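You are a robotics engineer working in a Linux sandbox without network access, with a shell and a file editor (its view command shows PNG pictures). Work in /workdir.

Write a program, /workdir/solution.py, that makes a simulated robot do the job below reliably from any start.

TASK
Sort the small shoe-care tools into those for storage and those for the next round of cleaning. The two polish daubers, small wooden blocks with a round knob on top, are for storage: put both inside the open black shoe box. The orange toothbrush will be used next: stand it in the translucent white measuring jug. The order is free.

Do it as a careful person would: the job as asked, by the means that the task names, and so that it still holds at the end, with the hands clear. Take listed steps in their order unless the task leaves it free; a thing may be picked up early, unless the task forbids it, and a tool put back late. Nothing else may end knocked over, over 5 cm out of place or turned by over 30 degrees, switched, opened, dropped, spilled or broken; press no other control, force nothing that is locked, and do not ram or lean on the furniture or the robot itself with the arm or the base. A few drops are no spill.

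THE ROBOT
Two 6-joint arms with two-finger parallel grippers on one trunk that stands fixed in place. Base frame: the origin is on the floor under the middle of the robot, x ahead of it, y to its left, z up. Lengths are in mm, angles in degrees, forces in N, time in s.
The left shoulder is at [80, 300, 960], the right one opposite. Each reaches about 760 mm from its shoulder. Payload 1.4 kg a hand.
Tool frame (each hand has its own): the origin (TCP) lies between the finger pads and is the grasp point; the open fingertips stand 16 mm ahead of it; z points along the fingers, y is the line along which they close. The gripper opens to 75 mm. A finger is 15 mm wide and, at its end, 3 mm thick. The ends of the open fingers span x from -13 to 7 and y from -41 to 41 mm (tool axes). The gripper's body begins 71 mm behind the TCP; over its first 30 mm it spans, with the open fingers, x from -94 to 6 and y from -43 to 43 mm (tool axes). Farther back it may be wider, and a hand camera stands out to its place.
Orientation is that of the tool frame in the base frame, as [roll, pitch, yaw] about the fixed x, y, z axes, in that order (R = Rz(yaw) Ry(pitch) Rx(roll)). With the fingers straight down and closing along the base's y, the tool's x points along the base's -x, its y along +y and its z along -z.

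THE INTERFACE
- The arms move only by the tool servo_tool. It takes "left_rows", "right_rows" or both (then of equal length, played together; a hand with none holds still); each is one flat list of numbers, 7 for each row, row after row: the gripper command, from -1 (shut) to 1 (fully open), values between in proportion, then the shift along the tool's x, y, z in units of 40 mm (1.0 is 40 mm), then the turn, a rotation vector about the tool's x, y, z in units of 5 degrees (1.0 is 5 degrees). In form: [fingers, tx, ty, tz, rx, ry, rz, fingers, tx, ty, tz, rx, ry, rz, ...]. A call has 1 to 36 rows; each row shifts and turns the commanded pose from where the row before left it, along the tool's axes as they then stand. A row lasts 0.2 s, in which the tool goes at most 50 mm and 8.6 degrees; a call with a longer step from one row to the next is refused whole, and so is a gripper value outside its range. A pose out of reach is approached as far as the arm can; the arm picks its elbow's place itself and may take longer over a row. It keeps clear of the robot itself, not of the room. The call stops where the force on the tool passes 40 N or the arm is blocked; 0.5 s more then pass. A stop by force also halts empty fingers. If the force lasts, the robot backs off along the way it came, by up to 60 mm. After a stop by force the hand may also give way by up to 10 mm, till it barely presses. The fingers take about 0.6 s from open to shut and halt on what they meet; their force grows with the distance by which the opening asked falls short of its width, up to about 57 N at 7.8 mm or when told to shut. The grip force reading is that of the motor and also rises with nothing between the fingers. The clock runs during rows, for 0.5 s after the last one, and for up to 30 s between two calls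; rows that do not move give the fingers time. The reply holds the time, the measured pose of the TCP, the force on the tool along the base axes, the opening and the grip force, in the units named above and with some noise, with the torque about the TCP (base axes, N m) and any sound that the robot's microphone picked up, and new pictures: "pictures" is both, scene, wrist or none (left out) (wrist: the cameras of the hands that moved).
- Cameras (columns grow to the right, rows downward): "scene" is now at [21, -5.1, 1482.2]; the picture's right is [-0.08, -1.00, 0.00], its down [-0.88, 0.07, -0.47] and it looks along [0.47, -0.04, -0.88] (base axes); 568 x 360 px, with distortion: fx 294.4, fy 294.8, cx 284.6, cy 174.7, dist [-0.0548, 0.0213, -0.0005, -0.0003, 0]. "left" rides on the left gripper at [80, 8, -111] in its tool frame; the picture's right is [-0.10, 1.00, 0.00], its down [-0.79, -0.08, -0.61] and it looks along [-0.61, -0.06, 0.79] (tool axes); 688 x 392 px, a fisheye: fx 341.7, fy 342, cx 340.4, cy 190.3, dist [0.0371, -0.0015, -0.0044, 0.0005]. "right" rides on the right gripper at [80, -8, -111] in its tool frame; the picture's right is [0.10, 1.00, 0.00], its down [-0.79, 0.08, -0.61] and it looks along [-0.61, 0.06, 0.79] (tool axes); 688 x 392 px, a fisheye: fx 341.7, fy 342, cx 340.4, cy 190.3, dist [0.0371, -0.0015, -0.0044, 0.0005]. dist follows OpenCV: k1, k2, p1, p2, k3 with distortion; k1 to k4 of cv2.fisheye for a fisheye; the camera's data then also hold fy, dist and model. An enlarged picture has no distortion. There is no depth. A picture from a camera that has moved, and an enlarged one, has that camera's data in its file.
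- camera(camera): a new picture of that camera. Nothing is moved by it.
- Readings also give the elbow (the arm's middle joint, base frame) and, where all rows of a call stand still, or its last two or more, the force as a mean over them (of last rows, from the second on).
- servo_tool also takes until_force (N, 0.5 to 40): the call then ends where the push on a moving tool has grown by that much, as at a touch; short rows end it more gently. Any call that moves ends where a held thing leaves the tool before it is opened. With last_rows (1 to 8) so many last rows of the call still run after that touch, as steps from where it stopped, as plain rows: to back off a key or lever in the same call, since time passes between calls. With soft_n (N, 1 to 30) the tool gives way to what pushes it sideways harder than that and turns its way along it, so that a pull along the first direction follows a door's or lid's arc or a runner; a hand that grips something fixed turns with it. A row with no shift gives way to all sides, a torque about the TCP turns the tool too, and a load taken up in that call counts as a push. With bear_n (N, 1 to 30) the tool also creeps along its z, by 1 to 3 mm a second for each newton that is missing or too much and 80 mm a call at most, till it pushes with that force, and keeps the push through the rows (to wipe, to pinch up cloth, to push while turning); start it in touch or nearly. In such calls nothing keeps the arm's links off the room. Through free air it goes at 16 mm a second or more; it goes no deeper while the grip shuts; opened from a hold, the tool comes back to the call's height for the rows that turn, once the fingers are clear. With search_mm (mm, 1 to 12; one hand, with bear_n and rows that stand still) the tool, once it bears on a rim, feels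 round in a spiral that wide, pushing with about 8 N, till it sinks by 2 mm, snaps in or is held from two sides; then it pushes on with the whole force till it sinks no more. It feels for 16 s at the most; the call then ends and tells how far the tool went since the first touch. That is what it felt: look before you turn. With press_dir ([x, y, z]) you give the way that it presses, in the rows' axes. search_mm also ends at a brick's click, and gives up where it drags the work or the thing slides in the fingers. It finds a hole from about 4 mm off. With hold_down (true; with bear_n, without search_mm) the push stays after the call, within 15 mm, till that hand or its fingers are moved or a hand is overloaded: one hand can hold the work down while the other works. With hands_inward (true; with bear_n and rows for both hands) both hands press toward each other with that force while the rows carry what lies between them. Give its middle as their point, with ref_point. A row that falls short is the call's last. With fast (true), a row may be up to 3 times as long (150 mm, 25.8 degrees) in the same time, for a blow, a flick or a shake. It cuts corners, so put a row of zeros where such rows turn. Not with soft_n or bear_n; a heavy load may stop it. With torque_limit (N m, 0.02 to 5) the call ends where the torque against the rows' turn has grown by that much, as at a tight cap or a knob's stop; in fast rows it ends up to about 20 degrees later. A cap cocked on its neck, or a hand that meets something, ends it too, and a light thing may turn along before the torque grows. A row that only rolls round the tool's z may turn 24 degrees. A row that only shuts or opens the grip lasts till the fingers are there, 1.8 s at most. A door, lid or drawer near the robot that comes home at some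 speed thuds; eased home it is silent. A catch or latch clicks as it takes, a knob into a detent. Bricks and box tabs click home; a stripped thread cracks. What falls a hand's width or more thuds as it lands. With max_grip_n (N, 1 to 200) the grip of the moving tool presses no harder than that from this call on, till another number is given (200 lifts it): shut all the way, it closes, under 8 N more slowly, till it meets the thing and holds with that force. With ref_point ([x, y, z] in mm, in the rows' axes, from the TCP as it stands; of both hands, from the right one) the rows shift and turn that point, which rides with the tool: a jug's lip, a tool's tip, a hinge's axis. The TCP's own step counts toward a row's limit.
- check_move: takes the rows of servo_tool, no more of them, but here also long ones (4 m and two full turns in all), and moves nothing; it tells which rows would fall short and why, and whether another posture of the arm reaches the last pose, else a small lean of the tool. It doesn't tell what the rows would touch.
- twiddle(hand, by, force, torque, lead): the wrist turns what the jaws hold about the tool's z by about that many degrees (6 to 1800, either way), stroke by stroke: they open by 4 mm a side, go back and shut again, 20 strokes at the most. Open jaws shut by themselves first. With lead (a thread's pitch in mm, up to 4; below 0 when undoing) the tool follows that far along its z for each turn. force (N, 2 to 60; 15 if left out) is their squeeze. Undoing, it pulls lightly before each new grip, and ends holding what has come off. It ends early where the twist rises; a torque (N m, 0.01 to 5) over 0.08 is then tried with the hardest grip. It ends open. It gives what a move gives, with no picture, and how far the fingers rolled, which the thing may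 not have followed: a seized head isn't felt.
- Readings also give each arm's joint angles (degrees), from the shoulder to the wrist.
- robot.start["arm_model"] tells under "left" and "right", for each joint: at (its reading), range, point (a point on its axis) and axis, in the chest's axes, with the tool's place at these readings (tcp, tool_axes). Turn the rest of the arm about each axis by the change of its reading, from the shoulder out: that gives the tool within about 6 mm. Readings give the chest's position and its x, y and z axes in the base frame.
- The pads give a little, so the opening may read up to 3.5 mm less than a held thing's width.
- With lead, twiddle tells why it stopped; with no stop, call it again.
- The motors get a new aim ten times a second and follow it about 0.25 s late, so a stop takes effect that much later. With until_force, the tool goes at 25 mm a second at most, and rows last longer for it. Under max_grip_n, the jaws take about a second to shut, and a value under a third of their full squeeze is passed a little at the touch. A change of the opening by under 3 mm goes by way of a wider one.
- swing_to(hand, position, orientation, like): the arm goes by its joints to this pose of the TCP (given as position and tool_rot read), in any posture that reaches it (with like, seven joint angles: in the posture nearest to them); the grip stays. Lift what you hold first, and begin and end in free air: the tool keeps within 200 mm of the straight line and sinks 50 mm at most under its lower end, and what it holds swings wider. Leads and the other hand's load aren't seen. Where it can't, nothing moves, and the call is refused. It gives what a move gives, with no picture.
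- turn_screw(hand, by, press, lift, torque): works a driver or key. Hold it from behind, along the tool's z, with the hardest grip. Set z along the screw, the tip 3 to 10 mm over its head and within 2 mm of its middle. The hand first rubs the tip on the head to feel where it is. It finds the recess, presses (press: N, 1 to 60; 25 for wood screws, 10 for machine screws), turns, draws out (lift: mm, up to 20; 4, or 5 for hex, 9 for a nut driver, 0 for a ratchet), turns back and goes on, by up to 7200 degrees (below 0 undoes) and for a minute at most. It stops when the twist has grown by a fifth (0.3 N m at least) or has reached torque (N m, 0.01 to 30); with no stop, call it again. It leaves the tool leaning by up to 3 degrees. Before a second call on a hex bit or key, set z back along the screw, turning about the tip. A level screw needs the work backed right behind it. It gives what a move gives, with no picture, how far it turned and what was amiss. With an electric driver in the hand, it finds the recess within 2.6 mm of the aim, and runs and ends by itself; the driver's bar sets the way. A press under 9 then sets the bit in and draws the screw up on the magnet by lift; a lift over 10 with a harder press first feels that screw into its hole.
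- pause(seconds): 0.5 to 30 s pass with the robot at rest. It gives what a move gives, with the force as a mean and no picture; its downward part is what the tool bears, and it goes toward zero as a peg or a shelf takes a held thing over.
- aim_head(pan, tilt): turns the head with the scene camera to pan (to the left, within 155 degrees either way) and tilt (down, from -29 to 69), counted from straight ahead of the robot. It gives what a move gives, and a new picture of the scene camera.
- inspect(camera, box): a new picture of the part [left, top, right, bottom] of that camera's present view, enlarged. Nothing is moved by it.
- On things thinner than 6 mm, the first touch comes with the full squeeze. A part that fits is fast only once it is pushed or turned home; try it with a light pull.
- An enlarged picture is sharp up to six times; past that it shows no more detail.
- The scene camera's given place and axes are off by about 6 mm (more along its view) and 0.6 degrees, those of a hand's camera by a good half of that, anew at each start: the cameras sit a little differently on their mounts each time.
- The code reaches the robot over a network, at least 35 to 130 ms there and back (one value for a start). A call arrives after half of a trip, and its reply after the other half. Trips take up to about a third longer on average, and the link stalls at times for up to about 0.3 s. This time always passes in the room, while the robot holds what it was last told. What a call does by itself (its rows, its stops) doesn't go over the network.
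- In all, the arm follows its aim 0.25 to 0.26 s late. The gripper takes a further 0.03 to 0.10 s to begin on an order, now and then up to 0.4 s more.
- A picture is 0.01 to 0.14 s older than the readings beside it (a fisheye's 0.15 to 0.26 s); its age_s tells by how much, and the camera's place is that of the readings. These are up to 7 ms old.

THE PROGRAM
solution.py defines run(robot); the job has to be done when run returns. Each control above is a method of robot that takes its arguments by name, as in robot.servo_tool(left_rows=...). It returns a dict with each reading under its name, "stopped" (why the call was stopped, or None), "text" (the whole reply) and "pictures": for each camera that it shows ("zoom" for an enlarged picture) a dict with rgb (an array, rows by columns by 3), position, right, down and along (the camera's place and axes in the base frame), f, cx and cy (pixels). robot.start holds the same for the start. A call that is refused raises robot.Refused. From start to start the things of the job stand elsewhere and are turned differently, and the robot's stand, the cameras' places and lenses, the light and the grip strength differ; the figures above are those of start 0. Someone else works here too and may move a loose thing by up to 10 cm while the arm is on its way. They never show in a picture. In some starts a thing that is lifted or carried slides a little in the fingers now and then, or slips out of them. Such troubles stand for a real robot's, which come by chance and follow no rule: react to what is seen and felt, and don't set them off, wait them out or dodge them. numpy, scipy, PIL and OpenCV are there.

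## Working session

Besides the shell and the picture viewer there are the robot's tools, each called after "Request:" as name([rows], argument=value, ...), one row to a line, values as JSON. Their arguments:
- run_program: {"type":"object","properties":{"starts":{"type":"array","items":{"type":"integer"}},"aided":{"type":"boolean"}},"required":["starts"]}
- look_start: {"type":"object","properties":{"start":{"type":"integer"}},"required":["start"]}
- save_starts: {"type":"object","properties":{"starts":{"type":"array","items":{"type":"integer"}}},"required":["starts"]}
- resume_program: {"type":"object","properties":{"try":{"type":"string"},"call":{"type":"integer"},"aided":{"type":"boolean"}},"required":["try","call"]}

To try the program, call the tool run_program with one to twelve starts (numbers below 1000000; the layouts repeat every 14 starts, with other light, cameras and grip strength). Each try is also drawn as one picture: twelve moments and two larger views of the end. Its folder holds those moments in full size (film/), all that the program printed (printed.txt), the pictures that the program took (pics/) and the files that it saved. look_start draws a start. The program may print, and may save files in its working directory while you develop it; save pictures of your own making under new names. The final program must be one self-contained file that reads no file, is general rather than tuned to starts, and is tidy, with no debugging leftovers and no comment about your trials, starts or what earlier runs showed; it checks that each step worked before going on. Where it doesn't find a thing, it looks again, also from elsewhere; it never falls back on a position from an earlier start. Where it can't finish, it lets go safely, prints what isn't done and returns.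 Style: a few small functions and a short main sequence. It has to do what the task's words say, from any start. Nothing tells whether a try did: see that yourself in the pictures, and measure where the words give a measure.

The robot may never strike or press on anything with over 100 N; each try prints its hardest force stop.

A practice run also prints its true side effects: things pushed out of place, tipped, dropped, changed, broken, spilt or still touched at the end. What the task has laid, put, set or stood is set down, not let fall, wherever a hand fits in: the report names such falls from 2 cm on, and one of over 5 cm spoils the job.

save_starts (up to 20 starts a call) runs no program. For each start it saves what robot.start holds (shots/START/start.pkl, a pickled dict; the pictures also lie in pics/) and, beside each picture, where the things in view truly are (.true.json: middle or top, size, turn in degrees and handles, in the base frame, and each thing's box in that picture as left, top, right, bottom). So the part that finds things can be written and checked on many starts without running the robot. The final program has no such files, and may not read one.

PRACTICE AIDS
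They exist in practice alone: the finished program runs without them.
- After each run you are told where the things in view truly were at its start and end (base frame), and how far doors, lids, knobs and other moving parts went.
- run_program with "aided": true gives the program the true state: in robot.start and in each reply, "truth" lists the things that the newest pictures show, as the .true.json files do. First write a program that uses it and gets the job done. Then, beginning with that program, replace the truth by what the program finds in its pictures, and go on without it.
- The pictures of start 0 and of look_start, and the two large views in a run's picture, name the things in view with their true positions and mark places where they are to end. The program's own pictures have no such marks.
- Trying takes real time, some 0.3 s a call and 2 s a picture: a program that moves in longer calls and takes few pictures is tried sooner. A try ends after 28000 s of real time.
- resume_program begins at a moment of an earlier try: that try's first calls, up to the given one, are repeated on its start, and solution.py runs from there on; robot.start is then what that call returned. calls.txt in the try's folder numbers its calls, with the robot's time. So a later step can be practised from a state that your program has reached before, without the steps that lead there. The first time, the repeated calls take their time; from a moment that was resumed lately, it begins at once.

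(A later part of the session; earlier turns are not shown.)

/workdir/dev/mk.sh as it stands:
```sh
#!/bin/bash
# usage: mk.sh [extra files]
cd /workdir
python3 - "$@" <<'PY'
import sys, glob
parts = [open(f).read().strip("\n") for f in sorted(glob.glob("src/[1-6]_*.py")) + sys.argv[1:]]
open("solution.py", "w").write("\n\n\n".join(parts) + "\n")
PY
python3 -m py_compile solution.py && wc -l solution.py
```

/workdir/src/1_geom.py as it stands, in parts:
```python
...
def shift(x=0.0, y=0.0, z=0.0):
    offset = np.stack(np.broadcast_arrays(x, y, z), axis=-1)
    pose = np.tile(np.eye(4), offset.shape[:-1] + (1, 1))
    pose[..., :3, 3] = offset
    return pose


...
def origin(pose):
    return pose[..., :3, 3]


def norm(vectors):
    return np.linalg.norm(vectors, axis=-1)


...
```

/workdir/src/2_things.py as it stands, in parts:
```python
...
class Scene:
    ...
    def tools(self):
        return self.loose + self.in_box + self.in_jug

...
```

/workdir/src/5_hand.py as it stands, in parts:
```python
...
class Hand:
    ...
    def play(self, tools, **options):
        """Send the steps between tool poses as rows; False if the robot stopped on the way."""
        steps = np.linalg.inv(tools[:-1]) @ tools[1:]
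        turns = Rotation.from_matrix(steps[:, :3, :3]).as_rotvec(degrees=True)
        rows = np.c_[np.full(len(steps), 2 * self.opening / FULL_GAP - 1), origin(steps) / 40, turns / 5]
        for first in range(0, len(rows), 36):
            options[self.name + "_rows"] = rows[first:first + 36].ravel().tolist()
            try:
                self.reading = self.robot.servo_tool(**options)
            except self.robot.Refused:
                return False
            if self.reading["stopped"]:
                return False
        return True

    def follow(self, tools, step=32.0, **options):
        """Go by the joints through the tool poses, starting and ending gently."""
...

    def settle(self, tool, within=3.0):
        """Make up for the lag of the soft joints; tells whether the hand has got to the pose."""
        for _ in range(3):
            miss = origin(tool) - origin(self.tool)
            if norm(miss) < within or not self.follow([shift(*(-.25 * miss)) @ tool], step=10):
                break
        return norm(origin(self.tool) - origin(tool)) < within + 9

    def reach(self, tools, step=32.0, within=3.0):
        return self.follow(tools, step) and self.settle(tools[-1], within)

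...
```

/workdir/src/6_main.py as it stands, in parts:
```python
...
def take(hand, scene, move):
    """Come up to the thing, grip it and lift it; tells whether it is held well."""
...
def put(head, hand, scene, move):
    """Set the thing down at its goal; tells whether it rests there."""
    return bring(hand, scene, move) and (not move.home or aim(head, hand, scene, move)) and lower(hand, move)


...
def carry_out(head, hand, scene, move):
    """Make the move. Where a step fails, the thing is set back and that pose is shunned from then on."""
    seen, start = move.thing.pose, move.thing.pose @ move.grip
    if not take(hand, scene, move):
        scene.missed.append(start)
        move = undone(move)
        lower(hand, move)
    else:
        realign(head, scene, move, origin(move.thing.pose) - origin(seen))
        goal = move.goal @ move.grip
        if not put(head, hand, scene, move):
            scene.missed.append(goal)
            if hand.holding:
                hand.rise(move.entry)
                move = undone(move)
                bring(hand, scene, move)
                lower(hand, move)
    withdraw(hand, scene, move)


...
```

Request:
run_program(starts=[1,8], aided=true)

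```text
start 1: the program ran to its end; ended at 320 s after 232 calls; force stops 0; side effects: none; picture: runs/042_start1/film.png
truly, at the start (base frame, mm): black polish dauber middle [475.0, 112.0, 790.0], turned -171.0 degrees; shoe box middle [528.0, 371.0, 808.0], turned 80.0 degrees; brown polish dauber middle [626.0, 121.0, 790.0], turned -107.0 degrees; toothbrush middle [528.0, -21.0, 758.0], turned -174.0 degrees; measuring jug middle [540.0, -249.0, 822.0], turned 179.0 degrees; wooden shoe brush middle [765.0, -235.0, 767.0], turned -32.0 degrees; scrubber handle middle [761.0, -71.0, 803.0], turned to 14.9 degrees (shut 0.0, open 80.0); front box flap middle [730.0, 585.0, 954.0], turned to 0.1 degrees (shut -245.0, open 0.0)
truly, at the end (base frame, mm): black polish dauber middle [475.0, 112.0, 790.0], turned -171.0 degrees; shoe box middle [528.0, 371.0, 808.0], turned 80.0 degrees; brown polish dauber middle [626.0, 121.0, 790.0], turned -107.0 degrees; toothbrush middle [528.0, -21.0, 758.0], turned -174.0 degrees; measuring jug middle [540.0, -249.0, 822.0], turned 179.0 degrees; scrubber handle middle [761.0, -71.0, 803.0], turned to 14.9 degrees (shut 0.0, open 80.0); white scrubber middle [828.0, -105.0, 778.0], turned -27.0 degrees; scrubber pad middle [821.0, -101.0, 759.0]; wooden shoe brush middle [765.0, -235.0, 767.0], turned -32.0 degrees
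truly, parts that move: scrubber handle turns from 0 (shut) to 80 (open) degrees: 14.9 at the start, 14.9 to 14.9 on the way, 14.9 at the end; front box flap turns from -245 (shut) to 0 (open) degrees: 0.1 at the start, 0.1 to 0.1 on the way, 0.1 at the end; right box flap turns from -255 (shut) to 0 (open) degrees: 0.1 at the start, 0.1 to 0.1 on the way, 0.1 at the end
full its [4, 3, 1, 2, 1, 0, 1, 2, 3, 3, 2, 2, 2, 1] miss [4.0, 0.0, 2.0, 3.0, 1.0, 3.0, 3.0, 2.0, 1.0, 2.0, 2.0, 1.0, 3.0, 1.0] low [-6.0, 0.0, -2.0, -3.0, -0.0, 0.0, 0.0, -4.0, 0.0, -2.0, 0.0, 0.0, 0.0, 0.0] ang 0.3 0.8
pos its [0, 2, 1, 4, 1, 0, 2, 0, 2, 3, 1, 2, 3, 1] miss [1.0, 2.0, 1.0, 2.0, 2.0, 3.0, 2.0, 3.0, 3.0, 2.0, 3.0, 1.0, 3.0, 2.0] low [0.0, 0.0, 0.0, -3.0, -1.0, 0.0, 0.0, 0.0, -3.0, -2.0, 0.0, 0.0, 0.0, 0.0] ang 1.1 2.2
pos.6 its [0, 3, 1, 4, 1, 1, 2, 1, 2, 2, 2, 3, 3, 0] miss [1.0, 2.0, 2.0, 3.0, 1.0, 2.0, 3.0, 2.0, 2.0, 2.0, 2.0, 1.0, 2.0, 2.0] low [0.0, 0.0, 0.0, -3.0, -0.0, 0.0, 0.0, 0.0, 0.0, 0.0, 0.0, -1.0, -2.0, 0.0] ang 0.9 1.7

start 8: the program ran to its end; ended at 328 s after 235 calls; force stops 0; side effects: none; picture: runs/042_start8/film.png
truly, at the start (base frame, mm): black polish dauber middle [644.0, -36.0, 790.0], turned 156.0 degrees; shoe box middle [512.0, 261.0, 808.0], turned -91.0 degrees; brown polish dauber middle [664.0, 31.0, 790.0], turned 67.0 degrees; toothbrush middle [512.0, -102.0, 758.0], turned 26.0 degrees; measuring jug middle [518.0, -357.0, 822.0], turned -43.0 degrees; box lid middle [560.0, 620.0, 768.0], turned -90.0 degrees; front box flap middle [730.0, 485.0, 954.0], turned to 0.1 degrees (shut -245.0, open 0.0); wooden shoe brush middle [765.0, -335.0, 767.0], turned -32.0 degrees; scrubber handle middle [761.0, -171.0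, 803.0], turned to 14.9 degrees (shut 0.0, open 80.0)
truly, at the end (base frame, mm): black polish dauber middle [644.0, -36.0, 790.0], turned 156.0 degrees; shoe box middle [561.0, 220.0, 808.0], turned -90.0 degrees; brown polish dauber middle [664.0, 31.0, 790.0], turned 67.0 degrees; toothbrush middle [512.0, -102.0, 758.0], turned 26.0 degrees; measuring jug middle [518.0, -357.0, 822.0], turned -43.0 degrees; scrubber handle middle [761.0, -171.0, 803.0], turned to 14.9 degrees (shut 0.0, open 80.0); charging lead plug middle [845.0, 281.0, 753.0], turned 165.0 degrees; white scrubber middle [828.0, -205.0, 778.0], turned -27.0 degrees
truly, parts that move: front box flap turns from -245 (shut) to 0 (open) degrees: 0.1 at the start, 0.1 to 0.1 on the way, 0.1 at the end; scrubber handle turns from 0 (shut) to 80 (open) degrees: 14.9 at the start, 14.9 to 14.9 on the way, 14.9 at the end; right box flap turns from -255 (shut) to 0 (open) degrees: 0.1 at the start, 0.1 to 0.1 on the way, 0.1 at the end
full its [1, 2, 4, 3, 3, 4, 2, 0, 2, 2, 2, 2, 2, 1] miss [1.0, 2.0, 4.0, 1.0, 3.0, 1.0, 1.0, 3.0, 1.0, 1.0, 1.0, 1.0, 2.0, 2.0] low [-1.0, 0.0, -6.0, 0.0, -10.0, -8.0, 0.0, 0.0, -1.0, 0.0, -1.0, 0.0, 0.0, -1.0] ang 0.4 0.7
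pos its [2, 2, 0, 4, 1, 0, 2, 1, 2, 1, 1, 2, 2, 2] miss [1.0, 2.0, 3.0, 5.0, 2.0, 3.0, 2.0, 2.0, 1.0, 2.0, 1.0, 1.0, 3.0, 1.0] low [-6.0, 0.0, 0.0, -5.0, -2.0, 0.0, 0.0, -1.0, -0.0, 0.0, 0.0, 0.0, 0.0, -5.0] ang 1.0 2.1
pos.6 its [1, 2, 1, 2, 1, 1, 4, 1, 2, 4, 1, 3, 2, 1] miss [2.0, 3.0, 3.0, 2.0, 2.0, 1.0, 3.0, 2.0, 3.0, 2.0, 1.0, 2.0, 2.0, 2.0] low [-1.0, 0.0, -3.0, 0.0, 0.0, 0.0, -4.0, 0.0, 0.0, -3.0, -0.0, 0.0, -1.0, 0.0] ang 1.0 1.7
```

```bash
cd /workdir && python3 - <<'E'
p='src/5_hand.py'; s=open(p).read()
old=s[s.index('    def settle('):s.index('    def reach(')]
new='''    def settle(self, point, within=3.0):
        """Make up for the lag of the soft joints; tells whether the hand has got to the point."""
        for _ in range(5):
            miss = point - origin(self.tool)
            if norm(miss) < within or not self.follow([shift(*.6 * miss) @ self.tool], step=10):
                break
        return norm(point - origin(self.tool)) < within + 9

'''
s=s.replace(old,new).replace("self.settle(tools[-1], within)","self.settle(origin(tools[-1]), within)")
open(p,'w').write(s)
E
grep -n "settle" src/*; dev/mk.sh dev/trace.py
```

```text
src/5_hand.py:53:    def settle(self, point, within=3.0):
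src/5_hand.py:62:        return self.follow(tools, step) and self.settle(origin(tools[-1]), within)
1235 solution.py
```

Request:
run_program(starts=[198,199,200,201,202,203,204,205,206,207,208,209])

```text
start 198: the program ran to its end; ended at 227 s after 121 calls; force stops 0; side effects: none; picture: runs/043_start198/film.png
truly, at the start (base frame, mm): black polish dauber middle [501.0, 69.0, 790.0], turned 166.0 degrees; shoe box middle [593.0, 280.0, 808.0], turned 80.0 degrees; brown polish dauber middle [705.0, -9.0, 790.0], turned -170.0 degrees; toothbrush middle [586.0, -97.0, 758.0], turned 162.0 degrees; measuring jug middle [523.0, -284.0, 822.0], turned 141.0 degrees; wooden shoe brush middle [765.0, -285.0, 767.0], turned -32.0 degrees; front box flap middle [730.0, 535.0, 954.0], turned to 0.1 degrees (shut -245.0, open 0.0); scrubber handle middle [761.0, -121.0, 803.0], turned to 14.9 degrees (shut 0.0, open 80.0); box lid middle [560.0, 670.0, 768.0], turned -90.0 degrees
truly, at the end (base frame, mm): black polish dauber middle [605.0, 253.0, 794.0], turned 108.0 degrees; shoe box middle [593.0, 280.0, 808.0], turned 80.0 degrees; brown polish dauber middle [597.0, 181.0, 794.0], turned -163.0 degrees; toothbrush middle [538.0, -310.0, 840.0], turned -85.0 degrees; measuring jug middle [523.0, -284.0, 822.0], turned 141.0 degrees; front box flap middle [730.0, 535.0, 954.0], turned to 0.1 degrees (shut -245.0, open 0.0)
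truly, parts that move: front box flap turns from -245 (shut) to 0 (open) degrees: 0.1 at the start, 0.1 to 0.1 on the way, 0.1 at the end; scrubber handle turns from 0 (shut) to 80 (open) degrees: 14.9 at the start, 14.9 to 14.9 on the way, 14.9 at the end; right box flap turns from -255 (shut) to 0 (open) degrees: 0.1 at the start, 0.1 to 0.1 on the way, 0.1 at the end
ld24 rt15 rd*16 ld14 Done: both daubers are in the box and the toothbrush stands in the jug.

start 199: the program ran to its end; ended at 398 s after 191 calls; force stops 0; side effects: none; picture: runs/043_start199/film.png
truly, at the start (base frame, mm): black polish dauber middle [560.0, 116.0, 790.0], turned -59.0 degrees; shoe box middle [565.0, 282.0, 808.0], turned -1.0 degrees; brown polish dauber middle [664.0, 122.0, 790.0], turned -35.0 degrees; toothbrush middle [615.0, -18.0, 758.0], turned 1.0 degrees; measuring jug middle [481.0, -236.0, 822.0], turned 126.0 degrees; wooden shoe brush middle [715.0, -235.0, 767.0], turned -32.0 degrees; scrubber handle middle [711.0, -71.0, 803.0], turned to 14.9 degrees (shut 0.0, open 80.0); front box flap middle [680.0, 585.0, 954.0], turned to 0.1 degrees (shut -245.0, open 0.0); white scrubber middle [778.0, -105.0, 778.0], turned -27.0 degrees; scrubber pad middle [771.0, -101.0, 759.0]; box lid middle [510.0, 720.0, 768.0], turned -90.0 degrees
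truly, at the end (base frame, mm): black polish dauber middle [502.0, 290.0, 794.0], turned -101.0 degrees; shoe box middle [565.0, 282.0, 808.0], turned -1.0 degrees; brown polish dauber middle [626.0, 279.0, 794.0], turned -48.0 degrees; toothbrush middle [494.0, -257.0, 832.0], turned -54.0 degrees; measuring jug middle [481.0, -236.0, 822.0], turned 126.0 degrees; front box flap middle [680.0, 585.0, 954.0], turned to 0.1 degrees (shut -245.0, open 0.0)
truly, parts that move: scrubber handle turns from 0 (shut) to 80 (open) degrees: 14.9 at the start, 14.9 to 14.9 on the way, 14.9 at the end; front box flap turns from -245 (shut) to 0 (open) degrees: 0.1 at the start, 0.1 to 0.1 on the way, 0.1 at the end; right box flap turns from -255 (shut) to 0 (open) degrees: 0.1 at the start, 0.1 to 0.1 on the way, 0.1 at the end
ld22 ld23 lt*12 lt*21 rt22   sight [-21, -69, -16] 0.68
  take False gap 36.0
  lower False dz 22 gap 36.0
rt*21 rt22 Done: both daubers are in the box and the toothbrush stands in the jug.

start 200: the program ran to its end; ended at 192 s after 98 calls; force stops 0; side effects: none; picture: runs/043_start200/film.png
truly, at the start (base frame, mm): black polish dauber middle [471.0, 78.0, 790.0], turned 126.0 degrees; shoe box middle [473.0, 325.0, 808.0], turned -94.0 degrees; brown polish dauber middle [637.0, 167.0, 790.0], turned -88.0 degrees; toothbrush middle [470.0, -29.0, 758.0], turned 153.0 degrees; measuring jug middle [470.0, -252.0, 822.0], turned 13.0 degrees; front box flap middle [680.0, 535.0, 954.0], turned to 0.1 degrees (shut -245.0, open 0.0); box lid middle [510.0, 670.0, 768.0], turned -90.0 degrees; wooden shoe brush middle [715.0, -285.0, 767.0], turned -32.0 degrees
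truly, at the end (base frame, mm): black polish dauber middle [477.0, 299.0, 794.0], turned 159.0 degrees; shoe box middle [473.0, 325.0, 808.0], turned -94.0 degrees; brown polish dauber middle [482.0, 373.0, 794.0], turned -18.0 degrees; toothbrush middle [478.0, -244.0, 843.0], turned 23.0 degrees; measuring jug middle [470.0, -252.0, 822.0], turned 13.0 degrees; front box flap middle [680.0, 535.0, 954.0], turned to 0.1 degrees (shut -245.0, open 0.0)
truly, parts that move: front box flap turns from -245 (shut) to 0 (open) degrees: 0.1 at the start, 0.1 to 0.1 on the way, 0.1 at the end; right box flap turns from -255 (shut) to 0 (open) degrees: 0.1 at the start, 0.1 to 0.1 on the way, 0.1 at the end; scrubber handle turns from 0 (shut) to 80 (open) degrees: 14.9 at the start, 14.9 to 14.9 on the way, 14.9 at the end
ld19 ld27 rt22 Done: both daubers are in the box and the toothbrush stands in the jug.

start 201: the program ran to its end; ended at 323 s after 158 calls; force stops 0; side effects: none; picture: runs/043_start201/film.png
truly, at the start (base frame, mm): black polish dauber middle [534.0, 20.0, 790.0], turned -6.0 degrees; shoe box middle [592.0, 226.0, 808.0], turned -6.0 degrees; brown polish dauber middle [695.0, 71.0, 790.0], turned 52.0 degrees; toothbrush middle [516.0, -33.0, 758.0], turned 6.0 degrees; measuring jug middle [566.0, -191.0, 822.0], turned 65.0 degrees; wooden shoe brush middle [765.0, -285.0, 767.0], turned -32.0 degrees; front box flap middle [730.0, 535.0, 954.0], turned to 0.1 degrees (shut -245.0, open 0.0); scrubber handle middle [761.0, -121.0, 803.0], turned to 14.9 degrees (shut 0.0, open 80.0); box lid middle [560.0, 670.0, 768.0], turned -90.0 degrees
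truly, at the end (base frame, mm): black polish dauber middle [611.0, 210.0, 794.0], turned 39.0 degrees; shoe box middle [592.0, 226.0, 808.0], turned -6.0 degrees; brown polish dauber middle [681.0, 196.0, 794.0], turned 13.0 degrees; toothbrush middle [580.0, -212.0, 842.0], turned -23.0 degrees; measuring jug middle [566.0, -191.0, 822.0], turned 65.0 degrees; front box flap middle [730.0, 535.0, 954.0], turned to 0.1 degrees (shut -245.0, open 0.0)
truly, parts that move: front box flap turns from -245 (shut) to 0 (open) degrees: 0.1 at the start, 0.1 to 0.1 on the way, 0.1 at the end; scrubber handle turns from 0 (shut) to 80 (open) degrees: 14.9 at the start, 14.9 to 14.9 on the way, 14.9 at the end; right box flap turns from -255 (shut) to 0 (open) degrees: 0.1 at the start, 0.1 to 0.1 on the way, 0.1 at the end
ld26 rt*10 lt*20 rt22 ld10   lower True dz 20 gap 23.0
Done: both daubers are in the box and the toothbrush stands in the jug.

start 202: the program ran to its end; ended at 297 s after 145 calls; force stops 0; side effects: none; picture: runs/043_start202/film.png
truly, at the start (base frame, mm): black polish dauber middle [444.0, 24.0, 790.0], turned -87.0 degrees; shoe box middle [567.0, 227.0, 808.0], turned 89.0 degrees; brown polish dauber middle [651.0, 26.0, 790.0], turned 21.0 degrees; toothbrush middle [560.0, -90.0, 758.0], turned -19.0 degrees; measuring jug middle [521.0, -251.0, 822.0], turned 33.0 degrees; wooden shoe brush middle [715.0, -335.0, 767.0], turned -32.0 degrees; front box flap middle [680.0, 485.0, 954.0], turned to 0.1 degrees (shut -245.0, open 0.0); scrubber handle middle [711.0, -171.0, 803.0], turned to 14.9 degrees (shut 0.0, open 80.0); box lid middle [510.0, 620.0, 768.0], turned -90.0 degrees; white scrubber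 middle [778.0, -205.0, 778.0], turned -27.0 degrees; scrubber pad middle [771.0, -201.0, 759.0]
truly, at the end (base frame, mm): black polish dauber middle [559.0, 241.0, 794.0], turned -151.0 degrees; shoe box middle [567.0, 227.0, 808.0], turned 89.0 degrees; brown polish dauber middle [574.0, 289.0, 794.0], turned 29.0 degrees; toothbrush middle [514.0, -254.0, 836.0], turned 58.0 degrees; measuring jug middle [521.0, -251.0, 822.0], turned 33.0 degrees; front box flap middle [680.0, 485.0, 954.0], turned to 0.1 degrees (shut -245.0, open 0.0); box lid middle [510.0, 620.0, 768.0], turned -90.0 degrees
truly, parts that move: front box flap turns from -245 (shut) to 0 (open) degrees: 0.1 at the start, 0.1 to 0.1 on the way, 0.1 at the end; scrubber handle turns from 0 (shut) to 80 (open) degrees: 14.9 at the start, 14.9 to 14.9 on the way, 14.9 at the end; right box flap turns from -255 (shut) to 0 (open) degrees: 0.1 at the start, 0.1 to 0.1 on the way, 0.1 at the end
ld27 lt*17 rt22 rd*18 ld26 Done: both daubers are in the box and the toothbrush stands in the jug.

start 203: the program ran to its end; ended at 240 s after 137 calls; force stops 0; side effects: none; picture: runs/043_start203/film.png
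truly, at the start (base frame, mm): black polish dauber middle [624.0, -47.0, 790.0], turned -54.0 degrees; shoe box middle [610.0, 240.0, 808.0], turned -90.0 degrees; brown polish dauber middle [683.0, 44.0, 790.0], turned 102.0 degrees; toothbrush middle [526.0, -87.0, 758.0], turned -73.0 degrees; measuring jug middle [581.0, -378.0, 822.0], turned -21.0 degrees; box lid middle [610.0, 620.0, 768.0], turned -90.0 degrees; wooden shoe brush middle [815.0, -335.0, 767.0], turned -32.0 degrees; front box flap middle [780.0, 485.0, 954.0], turned to 0.1 degrees (shut -245.0, open 0.0); scrubber handle middle [811.0, -171.0, 803.0], turned to 14.9 degrees (shut 0.0, open 80.0)
truly, at the end (base frame, mm): black polish dauber middle [641.0, 164.0, 794.0], turned -104.0 degrees; shoe box middle [610.0, 240.0, 808.0], turned -90.0 degrees; brown polish dauber middle [626.0, 248.0, 794.0], turned 118.0 degrees; toothbrush middle [578.0, -387.0, 841.0], turned -54.0 degrees; measuring jug middle [581.0, -378.0, 822.0], turned -21.0 degrees
truly, parts that move: front box flap turns from -245 (shut) to 0 (open) degrees: 0.1 at the start, 0.1 to 0.1 on the way, 0.1 at the end; scrubber handle turns from 0 (shut) to 80 (open) degrees: 14.9 at the start, 14.9 to 14.9 on the way, 14.9 at the end; right box flap turns from -255 (shut) to 0 (open) degrees: 0.1 at the start, 0.1 to 0.1 on the way, 0.1 at the end
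ld23 rt19 rd*4 ld19 Done: both daubers are in the box and the toothbrush stands in the jug.

start 204: the program ran to its end; ended at 252 s after 126 calls; force stops 0; side effects: none; picture: runs/043_start204/film.png
truly, at the start (base frame, mm): black polish dauber middle [644.0, -36.0, 790.0], turned 156.0 degrees; shoe box middle [512.0, 261.0, 808.0], turned -91.0 degrees; brown polish dauber middle [664.0, 31.0, 790.0], turned 67.0 degrees; toothbrush middle [512.0, -102.0, 758.0], turned 26.0 degrees; measuring jug middle [518.0, -357.0, 822.0], turned -43.0 degrees; box lid middle [560.0, 620.0, 768.0], turned -90.0 degrees; front box flap middle [730.0, 485.0, 954.0], turned to 0.1 degrees (shut -245.0, open 0.0); wooden shoe brush middle [765.0, -335.0, 767.0], turned -32.0 degrees; scrubber handle middle [761.0, -171.0, 803.0], turned to 14.9 degrees (shut 0.0, open 80.0)
truly, at the end (base frame, mm): black polish dauber middle [517.0, 201.0, 794.0], turned 104.0 degrees; shoe box middle [509.0, 263.0, 808.0], turned -91.0 degrees; brown polish dauber middle [509.0, 311.0, 794.0], turned 167.0 degrees; toothbrush middle [526.0, -354.0, 841.0], turned -19.0 degrees; measuring jug middle [518.0, -357.0, 822.0], turned -43.0 degrees; front box flap middle [730.0, 485.0, 954.0], turned to 0.1 degrees (shut -245.0, open 0.0)
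truly, parts that move: front box flap turns from -245 (shut) to 0 (open) degrees: 0.1 at the start, 0.1 to 0.1 on the way, 0.1 at the end; scrubber handle turns from 0 (shut) to 80 (open) degrees: 14.9 at the start, 14.9 to 14.9 on the way, 14.9 at the end; right box flap turns from -255 (shut) to 0 (open) degrees: 0.1 at the start, 0.1 to 0.1 on the way, 0.1 at the end
ld16 ld24 rt*22 rt22 Done: both daubers are in the box and the toothbrush stands in the jug.

start 205: the program ran to its end; ended at 219 s after 108 calls; force stops 0; side effects: none; picture: runs/043_start205/film.png
truly, at the start (base frame, mm): black polish dauber middle [571.0, -10.0, 790.0], turned -91.0 degrees; shoe box middle [530.0, 310.0, 808.0], turned -76.0 degrees; brown polish dauber middle [646.0, 7.0, 790.0], turned 162.0 degrees; toothbrush middle [518.0, 19.0, 758.0], turned -91.0 degrees; measuring jug middle [524.0, -312.0, 822.0], turned -83.0 degrees; wooden shoe brush middle [715.0, -285.0, 767.0], turned -32.0 degrees; scrubber handle middle [711.0, -121.0, 803.0], turned to 14.9 degrees (shut 0.0, open 80.0); front box flap middle [680.0, 535.0, 954.0], turned to 0.1 degrees (shut -245.0, open 0.0); box lid middle [510.0, 670.0, 768.0], turned -90.0 degrees; white scrubber middle [778.0, -155.0, 778.0], turned -27.0 degrees; scrubber pad middle [771.0, -151.0, 759.0]; charging lead plug middle [795.0, 331.0, 753.0], turned 165.0 degrees
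truly, at the end (base frame, mm): black polish dauber middle [523.0, 356.0, 794.0], turned 13.0 degrees; shoe box middle [530.0, 310.0, 808.0], turned -76.0 degrees; brown polish dauber middle [549.0, 261.0, 794.0], turned 103.0 degrees; toothbrush middle [525.0, -310.0, 838.0], turned -86.0 degrees; measuring jug middle [524.0, -311.0, 822.0], turned -83.0 degrees; front box flap middle [680.0, 535.0, 954.0], turned to 0.1 degrees (shut -245.0, open 0.0)
truly, parts that move: scrubber handle turns from 0 (shut) to 80 (open) degrees: 14.9 at the start, 14.9 to 14.9 on the way, 14.9 at the end; front box flap turns from -245 (shut) to 0 (open) degrees: 0.1 at the start, 0.1 to 0.1 on the way, 0.1 at the end; right box flap turns from -255 (shut) to 0 (open) degrees: 0.1 at the start, 0.1 to 0.1 on the way, 0.1 at the end
ld18 ld26 rt17   take False gap 0.0
  lower False dz -27 gap 0.0
rt15 Done: both daubers are in the box and the toothbrush stands in the jug.

start 206: the program ran to its end; ended at 272 s after 139 calls; force stops 0; side effects: none; picture: runs/043_start206/film.png
truly, at the start (base frame, mm): black polish dauber middle [579.0, 125.0, 790.0], turned -84.0 degrees; shoe box middle [560.0, 340.0, 808.0], turned -90.0 degrees; brown polish dauber middle [701.0, 137.0, 790.0], turned -11.0 degrees; toothbrush middle [561.0, 41.0, 758.0], turned -1.0 degrees; measuring jug middle [640.0, -79.0, 822.0], turned 3.0 degrees; wooden shoe brush middle [765.0, -235.0, 767.0], turned -32.0 degrees; scrubber handle middle [761.0, -71.0, 803.0], turned to 14.9 degrees (shut 0.0, open 80.0); front box flap middle [730.0, 585.0, 954.0], turned to 0.1 degrees (shut -245.0, open 0.0)
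truly, at the end (base frame, mm): black polish dauber middle [581.0, 405.0, 794.0], turned -59.0 degrees; shoe box middle [560.0, 340.0, 808.0], turned -90.0 degrees; brown polish dauber middle [566.0, 285.0, 794.0], turned -124.0 degrees; toothbrush middle [644.0, -82.0, 841.0], turned -5.0 degrees; measuring jug middle [640.0, -79.0, 822.0], turned 3.0 degrees; front box flap middle [730.0, 585.0, 954.0], turned to 0.1 degrees (shut -245.0, open 0.0)
truly, parts that move: scrubber handle turns from 0 (shut) to 80 (open) degrees: 14.9 at the start, 14.9 to 14.9 on the way, 14.9 at the end; front box flap turns from -245 (shut) to 0 (open) degrees: 0.1 at the start, 0.1 to 0.1 on the way, 0.1 at the end; right box flap turns from -255 (shut) to 0 (open) degrees: 0.1 at the start, 0.1 to 0.1 on the way, 0.1 at the end
ld24 lt*22 rt22 ld11 Done: both daubers are in the box and the toothbrush stands in the jug.

start 207: the program ran to its end; ended at 234 s after 117 calls; force stops 0; side effects: none; picture: runs/043_start207/film.png
truly, at the start (base frame, mm): black polish dauber middle [566.0, 12.0, 790.0], turned -155.0 degrees; shoe box middle [557.0, 267.0, 808.0], turned 67.0 degrees; brown polish dauber middle [649.0, -25.0, 790.0], turned -19.0 degrees; toothbrush middle [628.0, -101.0, 758.0], turned -166.0 degrees; measuring jug middle [558.0, -351.0, 822.0], turned -123.0 degrees; box lid middle [560.0, 620.0, 768.0], turned -90.0 degrees; front box flap middle [730.0, 485.0, 954.0], turned to 0.1 degrees (shut -245.0, open 0.0); wooden shoe brush middle [765.0, -335.0, 767.0], turned -32.0 degrees; scrubber handle middle [761.0, -171.0, 803.0], turned to 14.9 degrees (shut 0.0, open 80.0); white scrubber middle [828.0, -205.0, 778.0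], turned -27.0 degrees
truly, at the end (base frame, mm): black polish dauber middle [547.0, 189.0, 794.0], turned 98.0 degrees; shoe box middle [557.0, 267.0, 808.0], turned 67.0 degrees; brown polish dauber middle [581.0, 304.0, 794.0], turned 49.0 degrees; toothbrush middle [579.0, -326.0, 837.0], turned 63.0 degrees; measuring jug middle [558.0, -351.0, 822.0], turned -122.0 degrees; front box flap middle [730.0, 485.0, 954.0], turned to 0.1 degrees (shut -245.0, open 0.0)
truly, parts that move: front box flap turns from -245 (shut) to 0 (open) degrees: 0.1 at the start, 0.1 to 0.1 on the way, 0.1 at the end; scrubber handle turns from 0 (shut) to 80 (open) degrees: 14.9 at the start, 14.9 to 14.9 on the way, 14.9 at the end; right box flap turns from -255 (shut) to 0 (open) degrees: 0.1 at the start, 0.1 to 0.1 on the way, 0.1 at the end
ld16 ld24 rt15    stop: r  the held thing left the tool;  [572, -115, 891] gap 0.0
  take False gap 0.0
  lower False dz 91 gap 0.0
rt15 Done: both daubers are in the box and the toothbrush stands in the jug.

start 208: the program ran to its end; ended at 251 s after 139 calls; force stops 0; side effects: none; picture: runs/043_start208/film.png
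truly, at the start (base frame, mm): black polish dauber middle [617.0, 48.0, 790.0], turned -61.0 degrees; shoe box middle [593.0, 306.0, 808.0], turned 91.0 degrees; brown polish dauber middle [685.0, 73.0, 790.0], turned -152.0 degrees; toothbrush middle [711.0, -47.0, 758.0], turned -173.0 degrees; measuring jug middle [521.0, -281.0, 822.0], turned 166.0 degrees; wooden shoe brush middle [765.0, -285.0, 767.0], turned -32.0 degrees; scrubber handle middle [761.0, -121.0, 803.0], turned to 14.9 degrees (shut 0.0, open 80.0); front box flap middle [730.0, 535.0, 954.0], turned to 0.1 degrees (shut -245.0, open 0.0); box lid middle [560.0, 670.0, 768.0], turned -90.0 degrees
truly, at the end (base frame, mm): black polish dauber middle [605.0, 302.0, 794.0], turned -32.0 degrees; shoe box middle [593.0, 306.0, 808.0], turned 91.0 degrees; brown polish dauber middle [575.0, 248.0, 794.0], turned -148.0 degrees; toothbrush middle [534.0, -266.0, 841.0], turned 90.0 degrees; measuring jug middle [521.0, -281.0, 822.0], turned 166.0 degrees; front box flap middle [730.0, 535.0, 954.0], turned to 0.1 degrees (shut -245.0, open 0.0)
truly, parts that move: scrubber handle turns from 0 (shut) to 80 (open) degrees: 14.9 at the start, 14.9 to 14.9 on the way, 14.9 at the end; front box flap turns from -245 (shut) to 0 (open) degrees: 0.1 at the start, 0.1 to 0.1 on the way, 0.1 at the end; right box flap turns from -255 (shut) to 0 (open) degrees: 0.1 at the start, 0.1 to 0.1 on the way, 0.1 at the end
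ld18 rt15 ld*23 ld26 Done: both daubers are in the box and the toothbrush stands in the jug.

start 209: the program ran to its end; ended at 192 s after 103 calls; force stops 0; side effects: none; picture: runs/043_start209/film.png
truly, at the start (base frame, mm): black polish dauber middle [510.0, -3.0, 790.0], turned 157.0 degrees; shoe box middle [503.0, 263.0, 808.0], turned 1.0 degrees; brown polish dauber middle [648.0, 49.0, 790.0], turned -53.0 degrees; toothbrush middle [510.0, -155.0, 758.0], turned -180.0 degrees; measuring jug middle [470.0, -372.0, 822.0], turned 96.0 degrees; front box flap middle [680.0, 485.0, 954.0], turned to 0.1 degrees (shut -245.0, open 0.0); box lid middle [510.0, 620.0, 768.0], turned -90.0 degrees; charging lead plug middle [795.0, 281.0, 753.0], turned 165.0 degrees; wooden shoe brush middle [715.0, -335.0, 767.0], turned -32.0 degrees; scrubber handle middle [711.0, -171.0, 803.0], turned to 14.9 degrees (shut 0.0, open 80.0)
truly, at the end (base frame, mm): black polish dauber middle [515.0, 262.0, 794.0], turned -77.0 degrees; shoe box middle [503.0, 263.0, 808.0], turned 1.0 degrees; brown polish dauber middle [570.0, 264.0, 794.0], turned -45.0 degrees; toothbrush middle [473.0, -373.0, 839.0], turned 98.0 degrees; measuring jug middle [470.0, -372.0, 822.0], turned 96.0 degrees; front box flap middle [680.0, 485.0, 954.0], turned to 0.1 degrees (shut -245.0, open 0.0); box lid middle [510.0, 620.0, 768.0], turned -90.0 degrees
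truly, parts that move: front box flap turns from -245 (shut) to 0 (open) degrees: 0.1 at the start, 0.1 to 0.1 on the way, 0.1 at the end; scrubber handle turns from 0 (shut) to 80 (open) degrees: 14.9 at the start, 14.9 to 14.9 on the way, 14.9 at the end; right box flap turns from -255 (shut) to 0 (open) degrees: 0.1 at the start, 0.1 to 0.1 on the way, 0.1 at the end
ld25 ld27 rt15 Done: both daubers are in the box and the toothbrush stands in the jug.
```

```bash
cd /workdir && cat > dev/force3.py <<'E'
_aim1, _lift1, _done = aim, lift, set()
def aim(head, hand, scene, move):
    key = ("aim", move.home.kind.name)
    if key not in _done:
        _done.add(key); print("[forced aim]", end=" ")
        return False
    return _aim1(head, hand, scene, move)
def lift(hand, scene, move):
    ok, key = _lift1(hand, scene, move), ("lift", move.thing.kind.name)
    if key not in _done:
        _done.add(key); print("[forced lift]", end=" ")
        return False
    return ok
E
dev/mk.sh dev/trace.py dev/force3.py
```

```text
1250 solution.py
```

Request:
run_program(starts=[1,4,9,11], aided=true)

```text
start 1: the program ran to its end; ended at 473 s after 254 calls; force stops 0; side effects: none; picture: runs/044_start1/film.png
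truly, at the start (base frame, mm): black polish dauber middle [475.0, 112.0, 790.0], turned -171.0 degrees; shoe box middle [528.0, 371.0, 808.0], turned 80.0 degrees; brown polish dauber middle [626.0, 121.0, 790.0], turned -107.0 degrees; toothbrush middle [528.0, -21.0, 758.0], turned -174.0 degrees; measuring jug middle [540.0, -249.0, 822.0], turned 179.0 degrees; wooden shoe brush middle [765.0, -235.0, 767.0], turned -32.0 degrees; scrubber handle middle [761.0, -71.0, 803.0], turned to 14.9 degrees (shut 0.0, open 80.0); front box flap middle [730.0, 585.0, 954.0], turned to 0.1 degrees (shut -245.0, open 0.0)
truly, at the end (base frame, mm): black polish dauber middle [532.0, 377.0, 794.0], turned -112.0 degrees; shoe box middle [528.0, 371.0, 808.0], turned 80.0 degrees; brown polish dauber middle [515.0, 305.0, 794.0], turned -176.0 degrees; toothbrush middle [555.0, -239.0, 837.0], turned 88.0 degrees; measuring jug middle [540.0, -249.0, 822.0], turned 179.0 degrees
truly, parts that move: scrubber handle turns from 0 (shut) to 80 (open) degrees: 14.9 at the start, 14.9 to 14.9 on the way, 14.9 at the end; front box flap turns from -245 (shut) to 0 (open) degrees: 0.1 at the start, 0.1 to 0.1 on the way, 0.1 at the end; right box flap turns from -255 (shut) to 0 (open) degrees: 0.1 at the start, 0.1 to 0.1 on the way, 0.1 at the end
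ld24 [forced lift]   take False gap 23.7
  lower True dz -29 gap 23.7
ld25 [forced aim]   lower True dz -27 gap 23.7
ld25 ld27 rt15   sight [-65, 0, 62] 0.35
  take False gap 35.8
  lower False dz 14 gap 35.8
rt15 [forced lift]   take False gap 8.3
  lower True dz -35 gap 8.3
rt15 [forced aim]   lower True dz -33 gap 7.0
rt15 Done: both daubers are in the box and the toothbrush stands in the jug.

start 4: the program ran to its end; ended at 447 s after 212 calls; force stops 0; side effects: none; picture: runs/044_start4/film.png
truly, at the start (base frame, mm): black polish dauber middle [471.0, 78.0, 790.0], turned 126.0 degrees; shoe box middle [473.0, 325.0, 808.0], turned -94.0 degrees; brown polish dauber middle [637.0, 167.0, 790.0], turned -88.0 degrees; toothbrush middle [470.0, -29.0, 758.0], turned 153.0 degrees; measuring jug middle [470.0, -252.0, 822.0], turned 13.0 degrees; front box flap middle [680.0, 535.0, 954.0], turned to 0.1 degrees (shut -245.0, open 0.0); box lid middle [510.0, 670.0, 768.0], turned -90.0 degrees; wooden shoe brush middle [715.0, -285.0, 767.0], turned -32.0 degrees
truly, at the end (base frame, mm): black polish dauber middle [480.0, 322.0, 794.0], turned -64.0 degrees; shoe box middle [473.0, 325.0, 808.0], turned -94.0 degrees; brown polish dauber middle [486.0, 399.0, 794.0], turned -35.0 degrees; toothbrush middle [453.0, -240.0, 840.0], turned 101.0 degrees; measuring jug middle [470.0, -252.0, 822.0], turned 13.0 degrees; front box flap middle [680.0, 535.0, 954.0], turned to 0.1 degrees (shut -245.0, open 0.0)
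truly, parts that move: front box flap turns from -245 (shut) to 0 (open) degrees: 0.1 at the start, 0.1 to 0.1 on the way, 0.1 at the end; right box flap turns from -255 (shut) to 0 (open) degrees: 0.1 at the start, 0.1 to 0.1 on the way, 0.1 at the end; scrubber handle turns from 0 (shut) to 80 (open) degrees: 14.9 at the start, 14.9 to 14.9 on the way, 14.9 at the end
ld18 [forced lift]   take False gap 23.2
  lower True dz -32 gap 23.2
ld28 [forced aim]   lower True dz -24 gap 23.2
ld28 ld14 rt22 [forced lift]   take False gap 8.3
  lower True dz -27 gap 8.0
rt21 [forced aim]   lower True dz -21 gap 8.4
rt16 Done: both daubers are in the box and the toothbrush stands in the jug.

start 9: the program ran to its end; ended at 444 s after 220 calls; force stops 0; side effects: none; picture: runs/044_start9/film.png
truly, at the start (base frame, mm): black polish dauber middle [571.0, -10.0, 790.0], turned -91.0 degrees; shoe box middle [530.0, 310.0, 808.0], turned -76.0 degrees; brown polish dauber middle [646.0, 7.0, 790.0], turned 162.0 degrees; toothbrush middle [518.0, 19.0, 758.0], turned -91.0 degrees; measuring jug middle [524.0, -312.0, 822.0], turned -83.0 degrees; wooden shoe brush middle [715.0, -285.0, 767.0], turned -32.0 degrees; scrubber handle middle [711.0, -121.0, 803.0], turned to 14.9 degrees (shut 0.0, open 80.0); front box flap middle [680.0, 535.0, 954.0], turned to 0.1 degrees (shut -245.0, open 0.0); box lid middle [510.0, 670.0, 768.0], turned -90.0 degrees; white scrubber middle [778.0, -155.0, 778.0], turned -27.0 degrees; scrubber pad middle [771.0, -151.0, 759.0]; charging lead plug middle [795.0, 331.0, 753.0], turned 165.0 degrees
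truly, at the end (base frame, mm): black polish dauber middle [511.0, 393.0, 794.0], turned 46.0 degrees; shoe box middle [530.0, 310.0, 808.0], turned -76.0 degrees; brown polish dauber middle [562.0, 213.0, 794.0], turned 120.0 degrees; toothbrush middle [532.0, -311.0, 840.0], turned -68.0 degrees; measuring jug middle [524.0, -312.0, 822.0], turned -83.0 degrees; front box flap middle [680.0, 535.0, 954.0], turned to 0.1 degrees (shut -245.0, open 0.0)
truly, parts that move: scrubber handle turns from 0 (shut) to 80 (open) degrees: 14.9 at the start, 14.9 to 14.9 on the way, 14.9 at the end; front box flap turns from -245 (shut) to 0 (open) degrees: 0.1 at the start, 0.1 to 0.1 on the way, 0.1 at the end; right box flap turns from -255 (shut) to 0 (open) degrees: 0.1 at the start, 0.1 to 0.1 on the way, 0.1 at the end
ld16 [forced lift]   take False gap 23.8
  lower True dz -27 gap 23.8
ld17 [forced aim]   lower True dz -24 gap 24.1
ld20 ld26 rt18 [forced lift]   take False gap 7.9
  lower True dz -21 gap 7.9
rt17 [forced aim]   lower True dz -21 gap 7.6
rt18 Done: both daubers are in the box and the toothbrush stands in the jug.

start 11: the program ran to its end; ended at 442 s after 215 calls; force stops 0; side effects: none; picture: runs/044_start11/film.png
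truly, at the start (base frame, mm): black polish dauber middle [566.0, 12.0, 790.0], turned -155.0 degrees; shoe box middle [557.0, 267.0, 808.0], turned 67.0 degrees; brown polish dauber middle [649.0, -25.0, 790.0], turned -19.0 degrees; toothbrush middle [628.0, -101.0, 758.0], turned -166.0 degrees; measuring jug middle [558.0, -351.0, 822.0], turned -123.0 degrees; box lid middle [560.0, 620.0, 768.0], turned -90.0 degrees; front box flap middle [730.0, 485.0, 954.0], turned to 0.1 degrees (shut -245.0, open 0.0); wooden shoe brush middle [765.0, -335.0, 767.0], turned -32.0 degrees; scrubber handle middle [761.0, -171.0, 803.0], turned to 14.9 degrees (shut 0.0, open 80.0); white scrubber middle [828.0, -205.0, 778.0], turned -27.0 degrees
truly, at the end (base frame, mm): black polish dauber middle [584.0, 297.0, 794.0], turned -80.0 degrees; shoe box middle [557.0, 267.0, 808.0], turned 67.0 degrees; brown polish dauber middle [527.0, 176.0, 794.0], turned -86.0 degrees; toothbrush middle [574.0, -331.0, 834.0], turned 61.0 degrees; measuring jug middle [558.0, -351.0, 822.0], turned -122.0 degrees; front box flap middle [730.0, 485.0, 954.0], turned to 0.1 degrees (shut -245.0, open 0.0)
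truly, parts that move: front box flap turns from -245 (shut) to 0 (open) degrees: 0.1 at the start, 0.1 to 0.1 on the way, 0.1 at the end; scrubber handle turns from 0 (shut) to 80 (open) degrees: 14.9 at the start, 14.9 to 14.9 on the way, 14.9 at the end; right box flap turns from -255 (shut) to 0 (open) degrees: 0.1 at the start, 0.1 to 0.1 on the way, 0.1 at the end
ld26 [forced lift]   take False gap 23.0
  lower True dz -24 gap 23.0
ld23 [forced aim]   lower True dz -24 gap 22.3
ld23 ld15 rt15 [forced lift]   take False gap 6.4
  lower True dz -28 gap 6.4
rt15 [forced aim]   lower True dz -31 gap 6.7
rt15 Done: both daubers are in the box and the toothbrush stands in the jug.
```

```bash
cd /workdir && python3 - <<'E'
import glob,re,numpy as np
n=0
for f in sorted(glob.glob('runs/0*/trace.txt')):
    if f.startswith(('runs/044','runs/016','runs/017')): continue
    t=open(f).read(); n+=1
    for nm in ('sho','mea'):
        p=np.array([eval(x) for x in re.findall(r'survey .*?'+nm+r'(\[.*?\])',t)])
        if len(p)>1 and np.linalg.norm(np.diff(p,axis=0),axis=1).max()>28: print(f,nm,p.tolist())
    if 'aim False' in t: print(f,'aim False')
print(n)
E
```

```text
runs/025_start174/trace.txt mea [[502, -244], [516, -257], [573, -211], [573, -211], [575, -211], [573, -208], [572, -208], [572, -227], [583, -213]]
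122
```

```bash
cd /workdir && cp -r src dev/src_v4 && dev/mk.sh && awk 'length>120 {print FILENAME": "FNR": "length}' src/* ; python3 -m pyflakes solution.py 2>&1 | head; python3 - <<'E'
import ast,re,collections
src=open('/workdir/solution.py').read(); t=ast.parse(src)
names=collections.Counter(re.findall(r'[A-Za-z_]\w*',src))
defs=[n.name for n in ast.walk(t) if isinstance(n,(ast.FunctionDef,ast.ClassDef))]
defs+=[x.id for n in t.body if isinstance(n,ast.Assign) for x in ast.walk(n) if isinstance(x,ast.Name) and isinstance(x.ctx,ast.Store)]
print('used once:',[d for d in defs if names[d]<2])
L=sorted(((n.end_lineno-n.lineno+1,n.name) for n in ast.walk(t) if isinstance(n,ast.FunctionDef)),reverse=True); print(L[:8],len(L))
# unused args / locals
for f in ast.walk(t):
    if isinstance(f,ast.FunctionDef):
        loads={x.id for x in ast.walk(f) if isinstance(x,ast.Name) and isinstance(x.ctx,ast.Load)}
        st={x.id for x in ast.walk(f) if isinstance(x,ast.Name) and isinstance(x.ctx,ast.Store)}|{a.arg for a in f.args.args}
        u=st-loads-{'_','self'}
        if u: print(f.name,u)
print(re.findall(r'open\(|print\(|truth|time\.|start \d',src))
E
```

```text
1176 solution.py
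python3.13: No module named pyflakes
used once: ['run', '__post_init__']
[(24, 'take_in'), (22, 'sight'), (21, 'rate'), (20, 'slide'), (20, 'plan_detours'), (18, 'toothbrush'), (18, 'close_in'), (18, 'carry_out')] 117
['print(', 'print(', 'print(']
```

```bash
cd /workdir && python3 - <<'E'
p='src/5_hand.py'; s=open(p).read()
s=s.replace('''            if self.reading["stopped"]:
                return False
''','''            if self.reading["stopped"]:
                print("Stopped:", self.reading["stopped"])
                return False
''')
open(p,'w').write(s)
p='src/6_main.py'; s=open(p).read()
s=s.replace('''    if not take(hand, scene, move):
        scene.missed.append(start)
''','''    if not take(hand, scene, move):
        print(f"The {move.thing.kind.name} wasn't picked up.")
        scene.missed.append(start)
''')
s=s.replace('''        if not put(head, hand, scene, move):
            scene.missed.append(goal)
''','''        if not put(head, hand, scene, move):
            print(f"The {move.thing.kind.name} wasn't set down where it was meant to be.")
            scene.missed.append(goal)
''')
open(p,'w').write(s)
E
dev/mk.sh && tail -50 solution.py && md5sum solution.py
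```

```text
1179 solution.py
    hand.rise(move.entry)
    hand.follow(way_across(scene, move.thing, hand.name, hand.tool, PARKED[hand.name]))


def carry_out(head, hand, scene, move):
    """Make the move. Where a step fails, the thing is set back and that pose is shunned from then on."""
    seen, start = move.thing.pose, move.thing.pose @ move.grip
    if not take(hand, scene, move):
        print(f"The {move.thing.kind.name} wasn't picked up.")
        scene.missed.append(start)
        move = undone(move)
        lower(hand, move)
    else:
        realign(head, scene, move, origin(move.thing.pose) - origin(seen))
        goal = move.goal @ move.grip
        if not put(head, hand, scene, move):
            print(f"The {move.thing.kind.name} wasn't set down where it was meant to be.")
            scene.missed.append(goal)
            if hand.holding:
                hand.rise(move.entry)
                move = undone(move)
                bring(hand, scene, move)
                lower(hand, move)
    withdraw(hand, scene, move)


def report(scene):
    if not scene.box:
        print("Not done: the shoe box and the measuring jug weren't both found.")
    elif lacking(scene.in_box, "dauber") or lacking(scene.in_jug, "toothbrush"):
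        print(f"Not done: {len(scene.in_box)} of 2 daubers seen in the box,",
              f"the toothbrush {'seen' if scene.in_jug else 'not seen'} in the jug,",
              f"{len(scene.loose)} of the tools still on the table.")
    else:
        print("Done: both daubers are in the box and the toothbrush stands in the jug.")


MOST_MOVES = 14


def run(robot):
    head, hands, missed = Head(robot), {name: Hand(robot, name) for name in SIDES}, []
    scene = survey(head, hands, missed)
    for _ in range(MOST_MOVES):
        move = plan_move(scene)
        if not move:
            break
        carry_out(head, hands[move.hand], scene, move)
        scene = survey(head, hands, missed)
    report(scene)
3ec9e13621245ec98dfd0c1be8b2a564  solution.py
```

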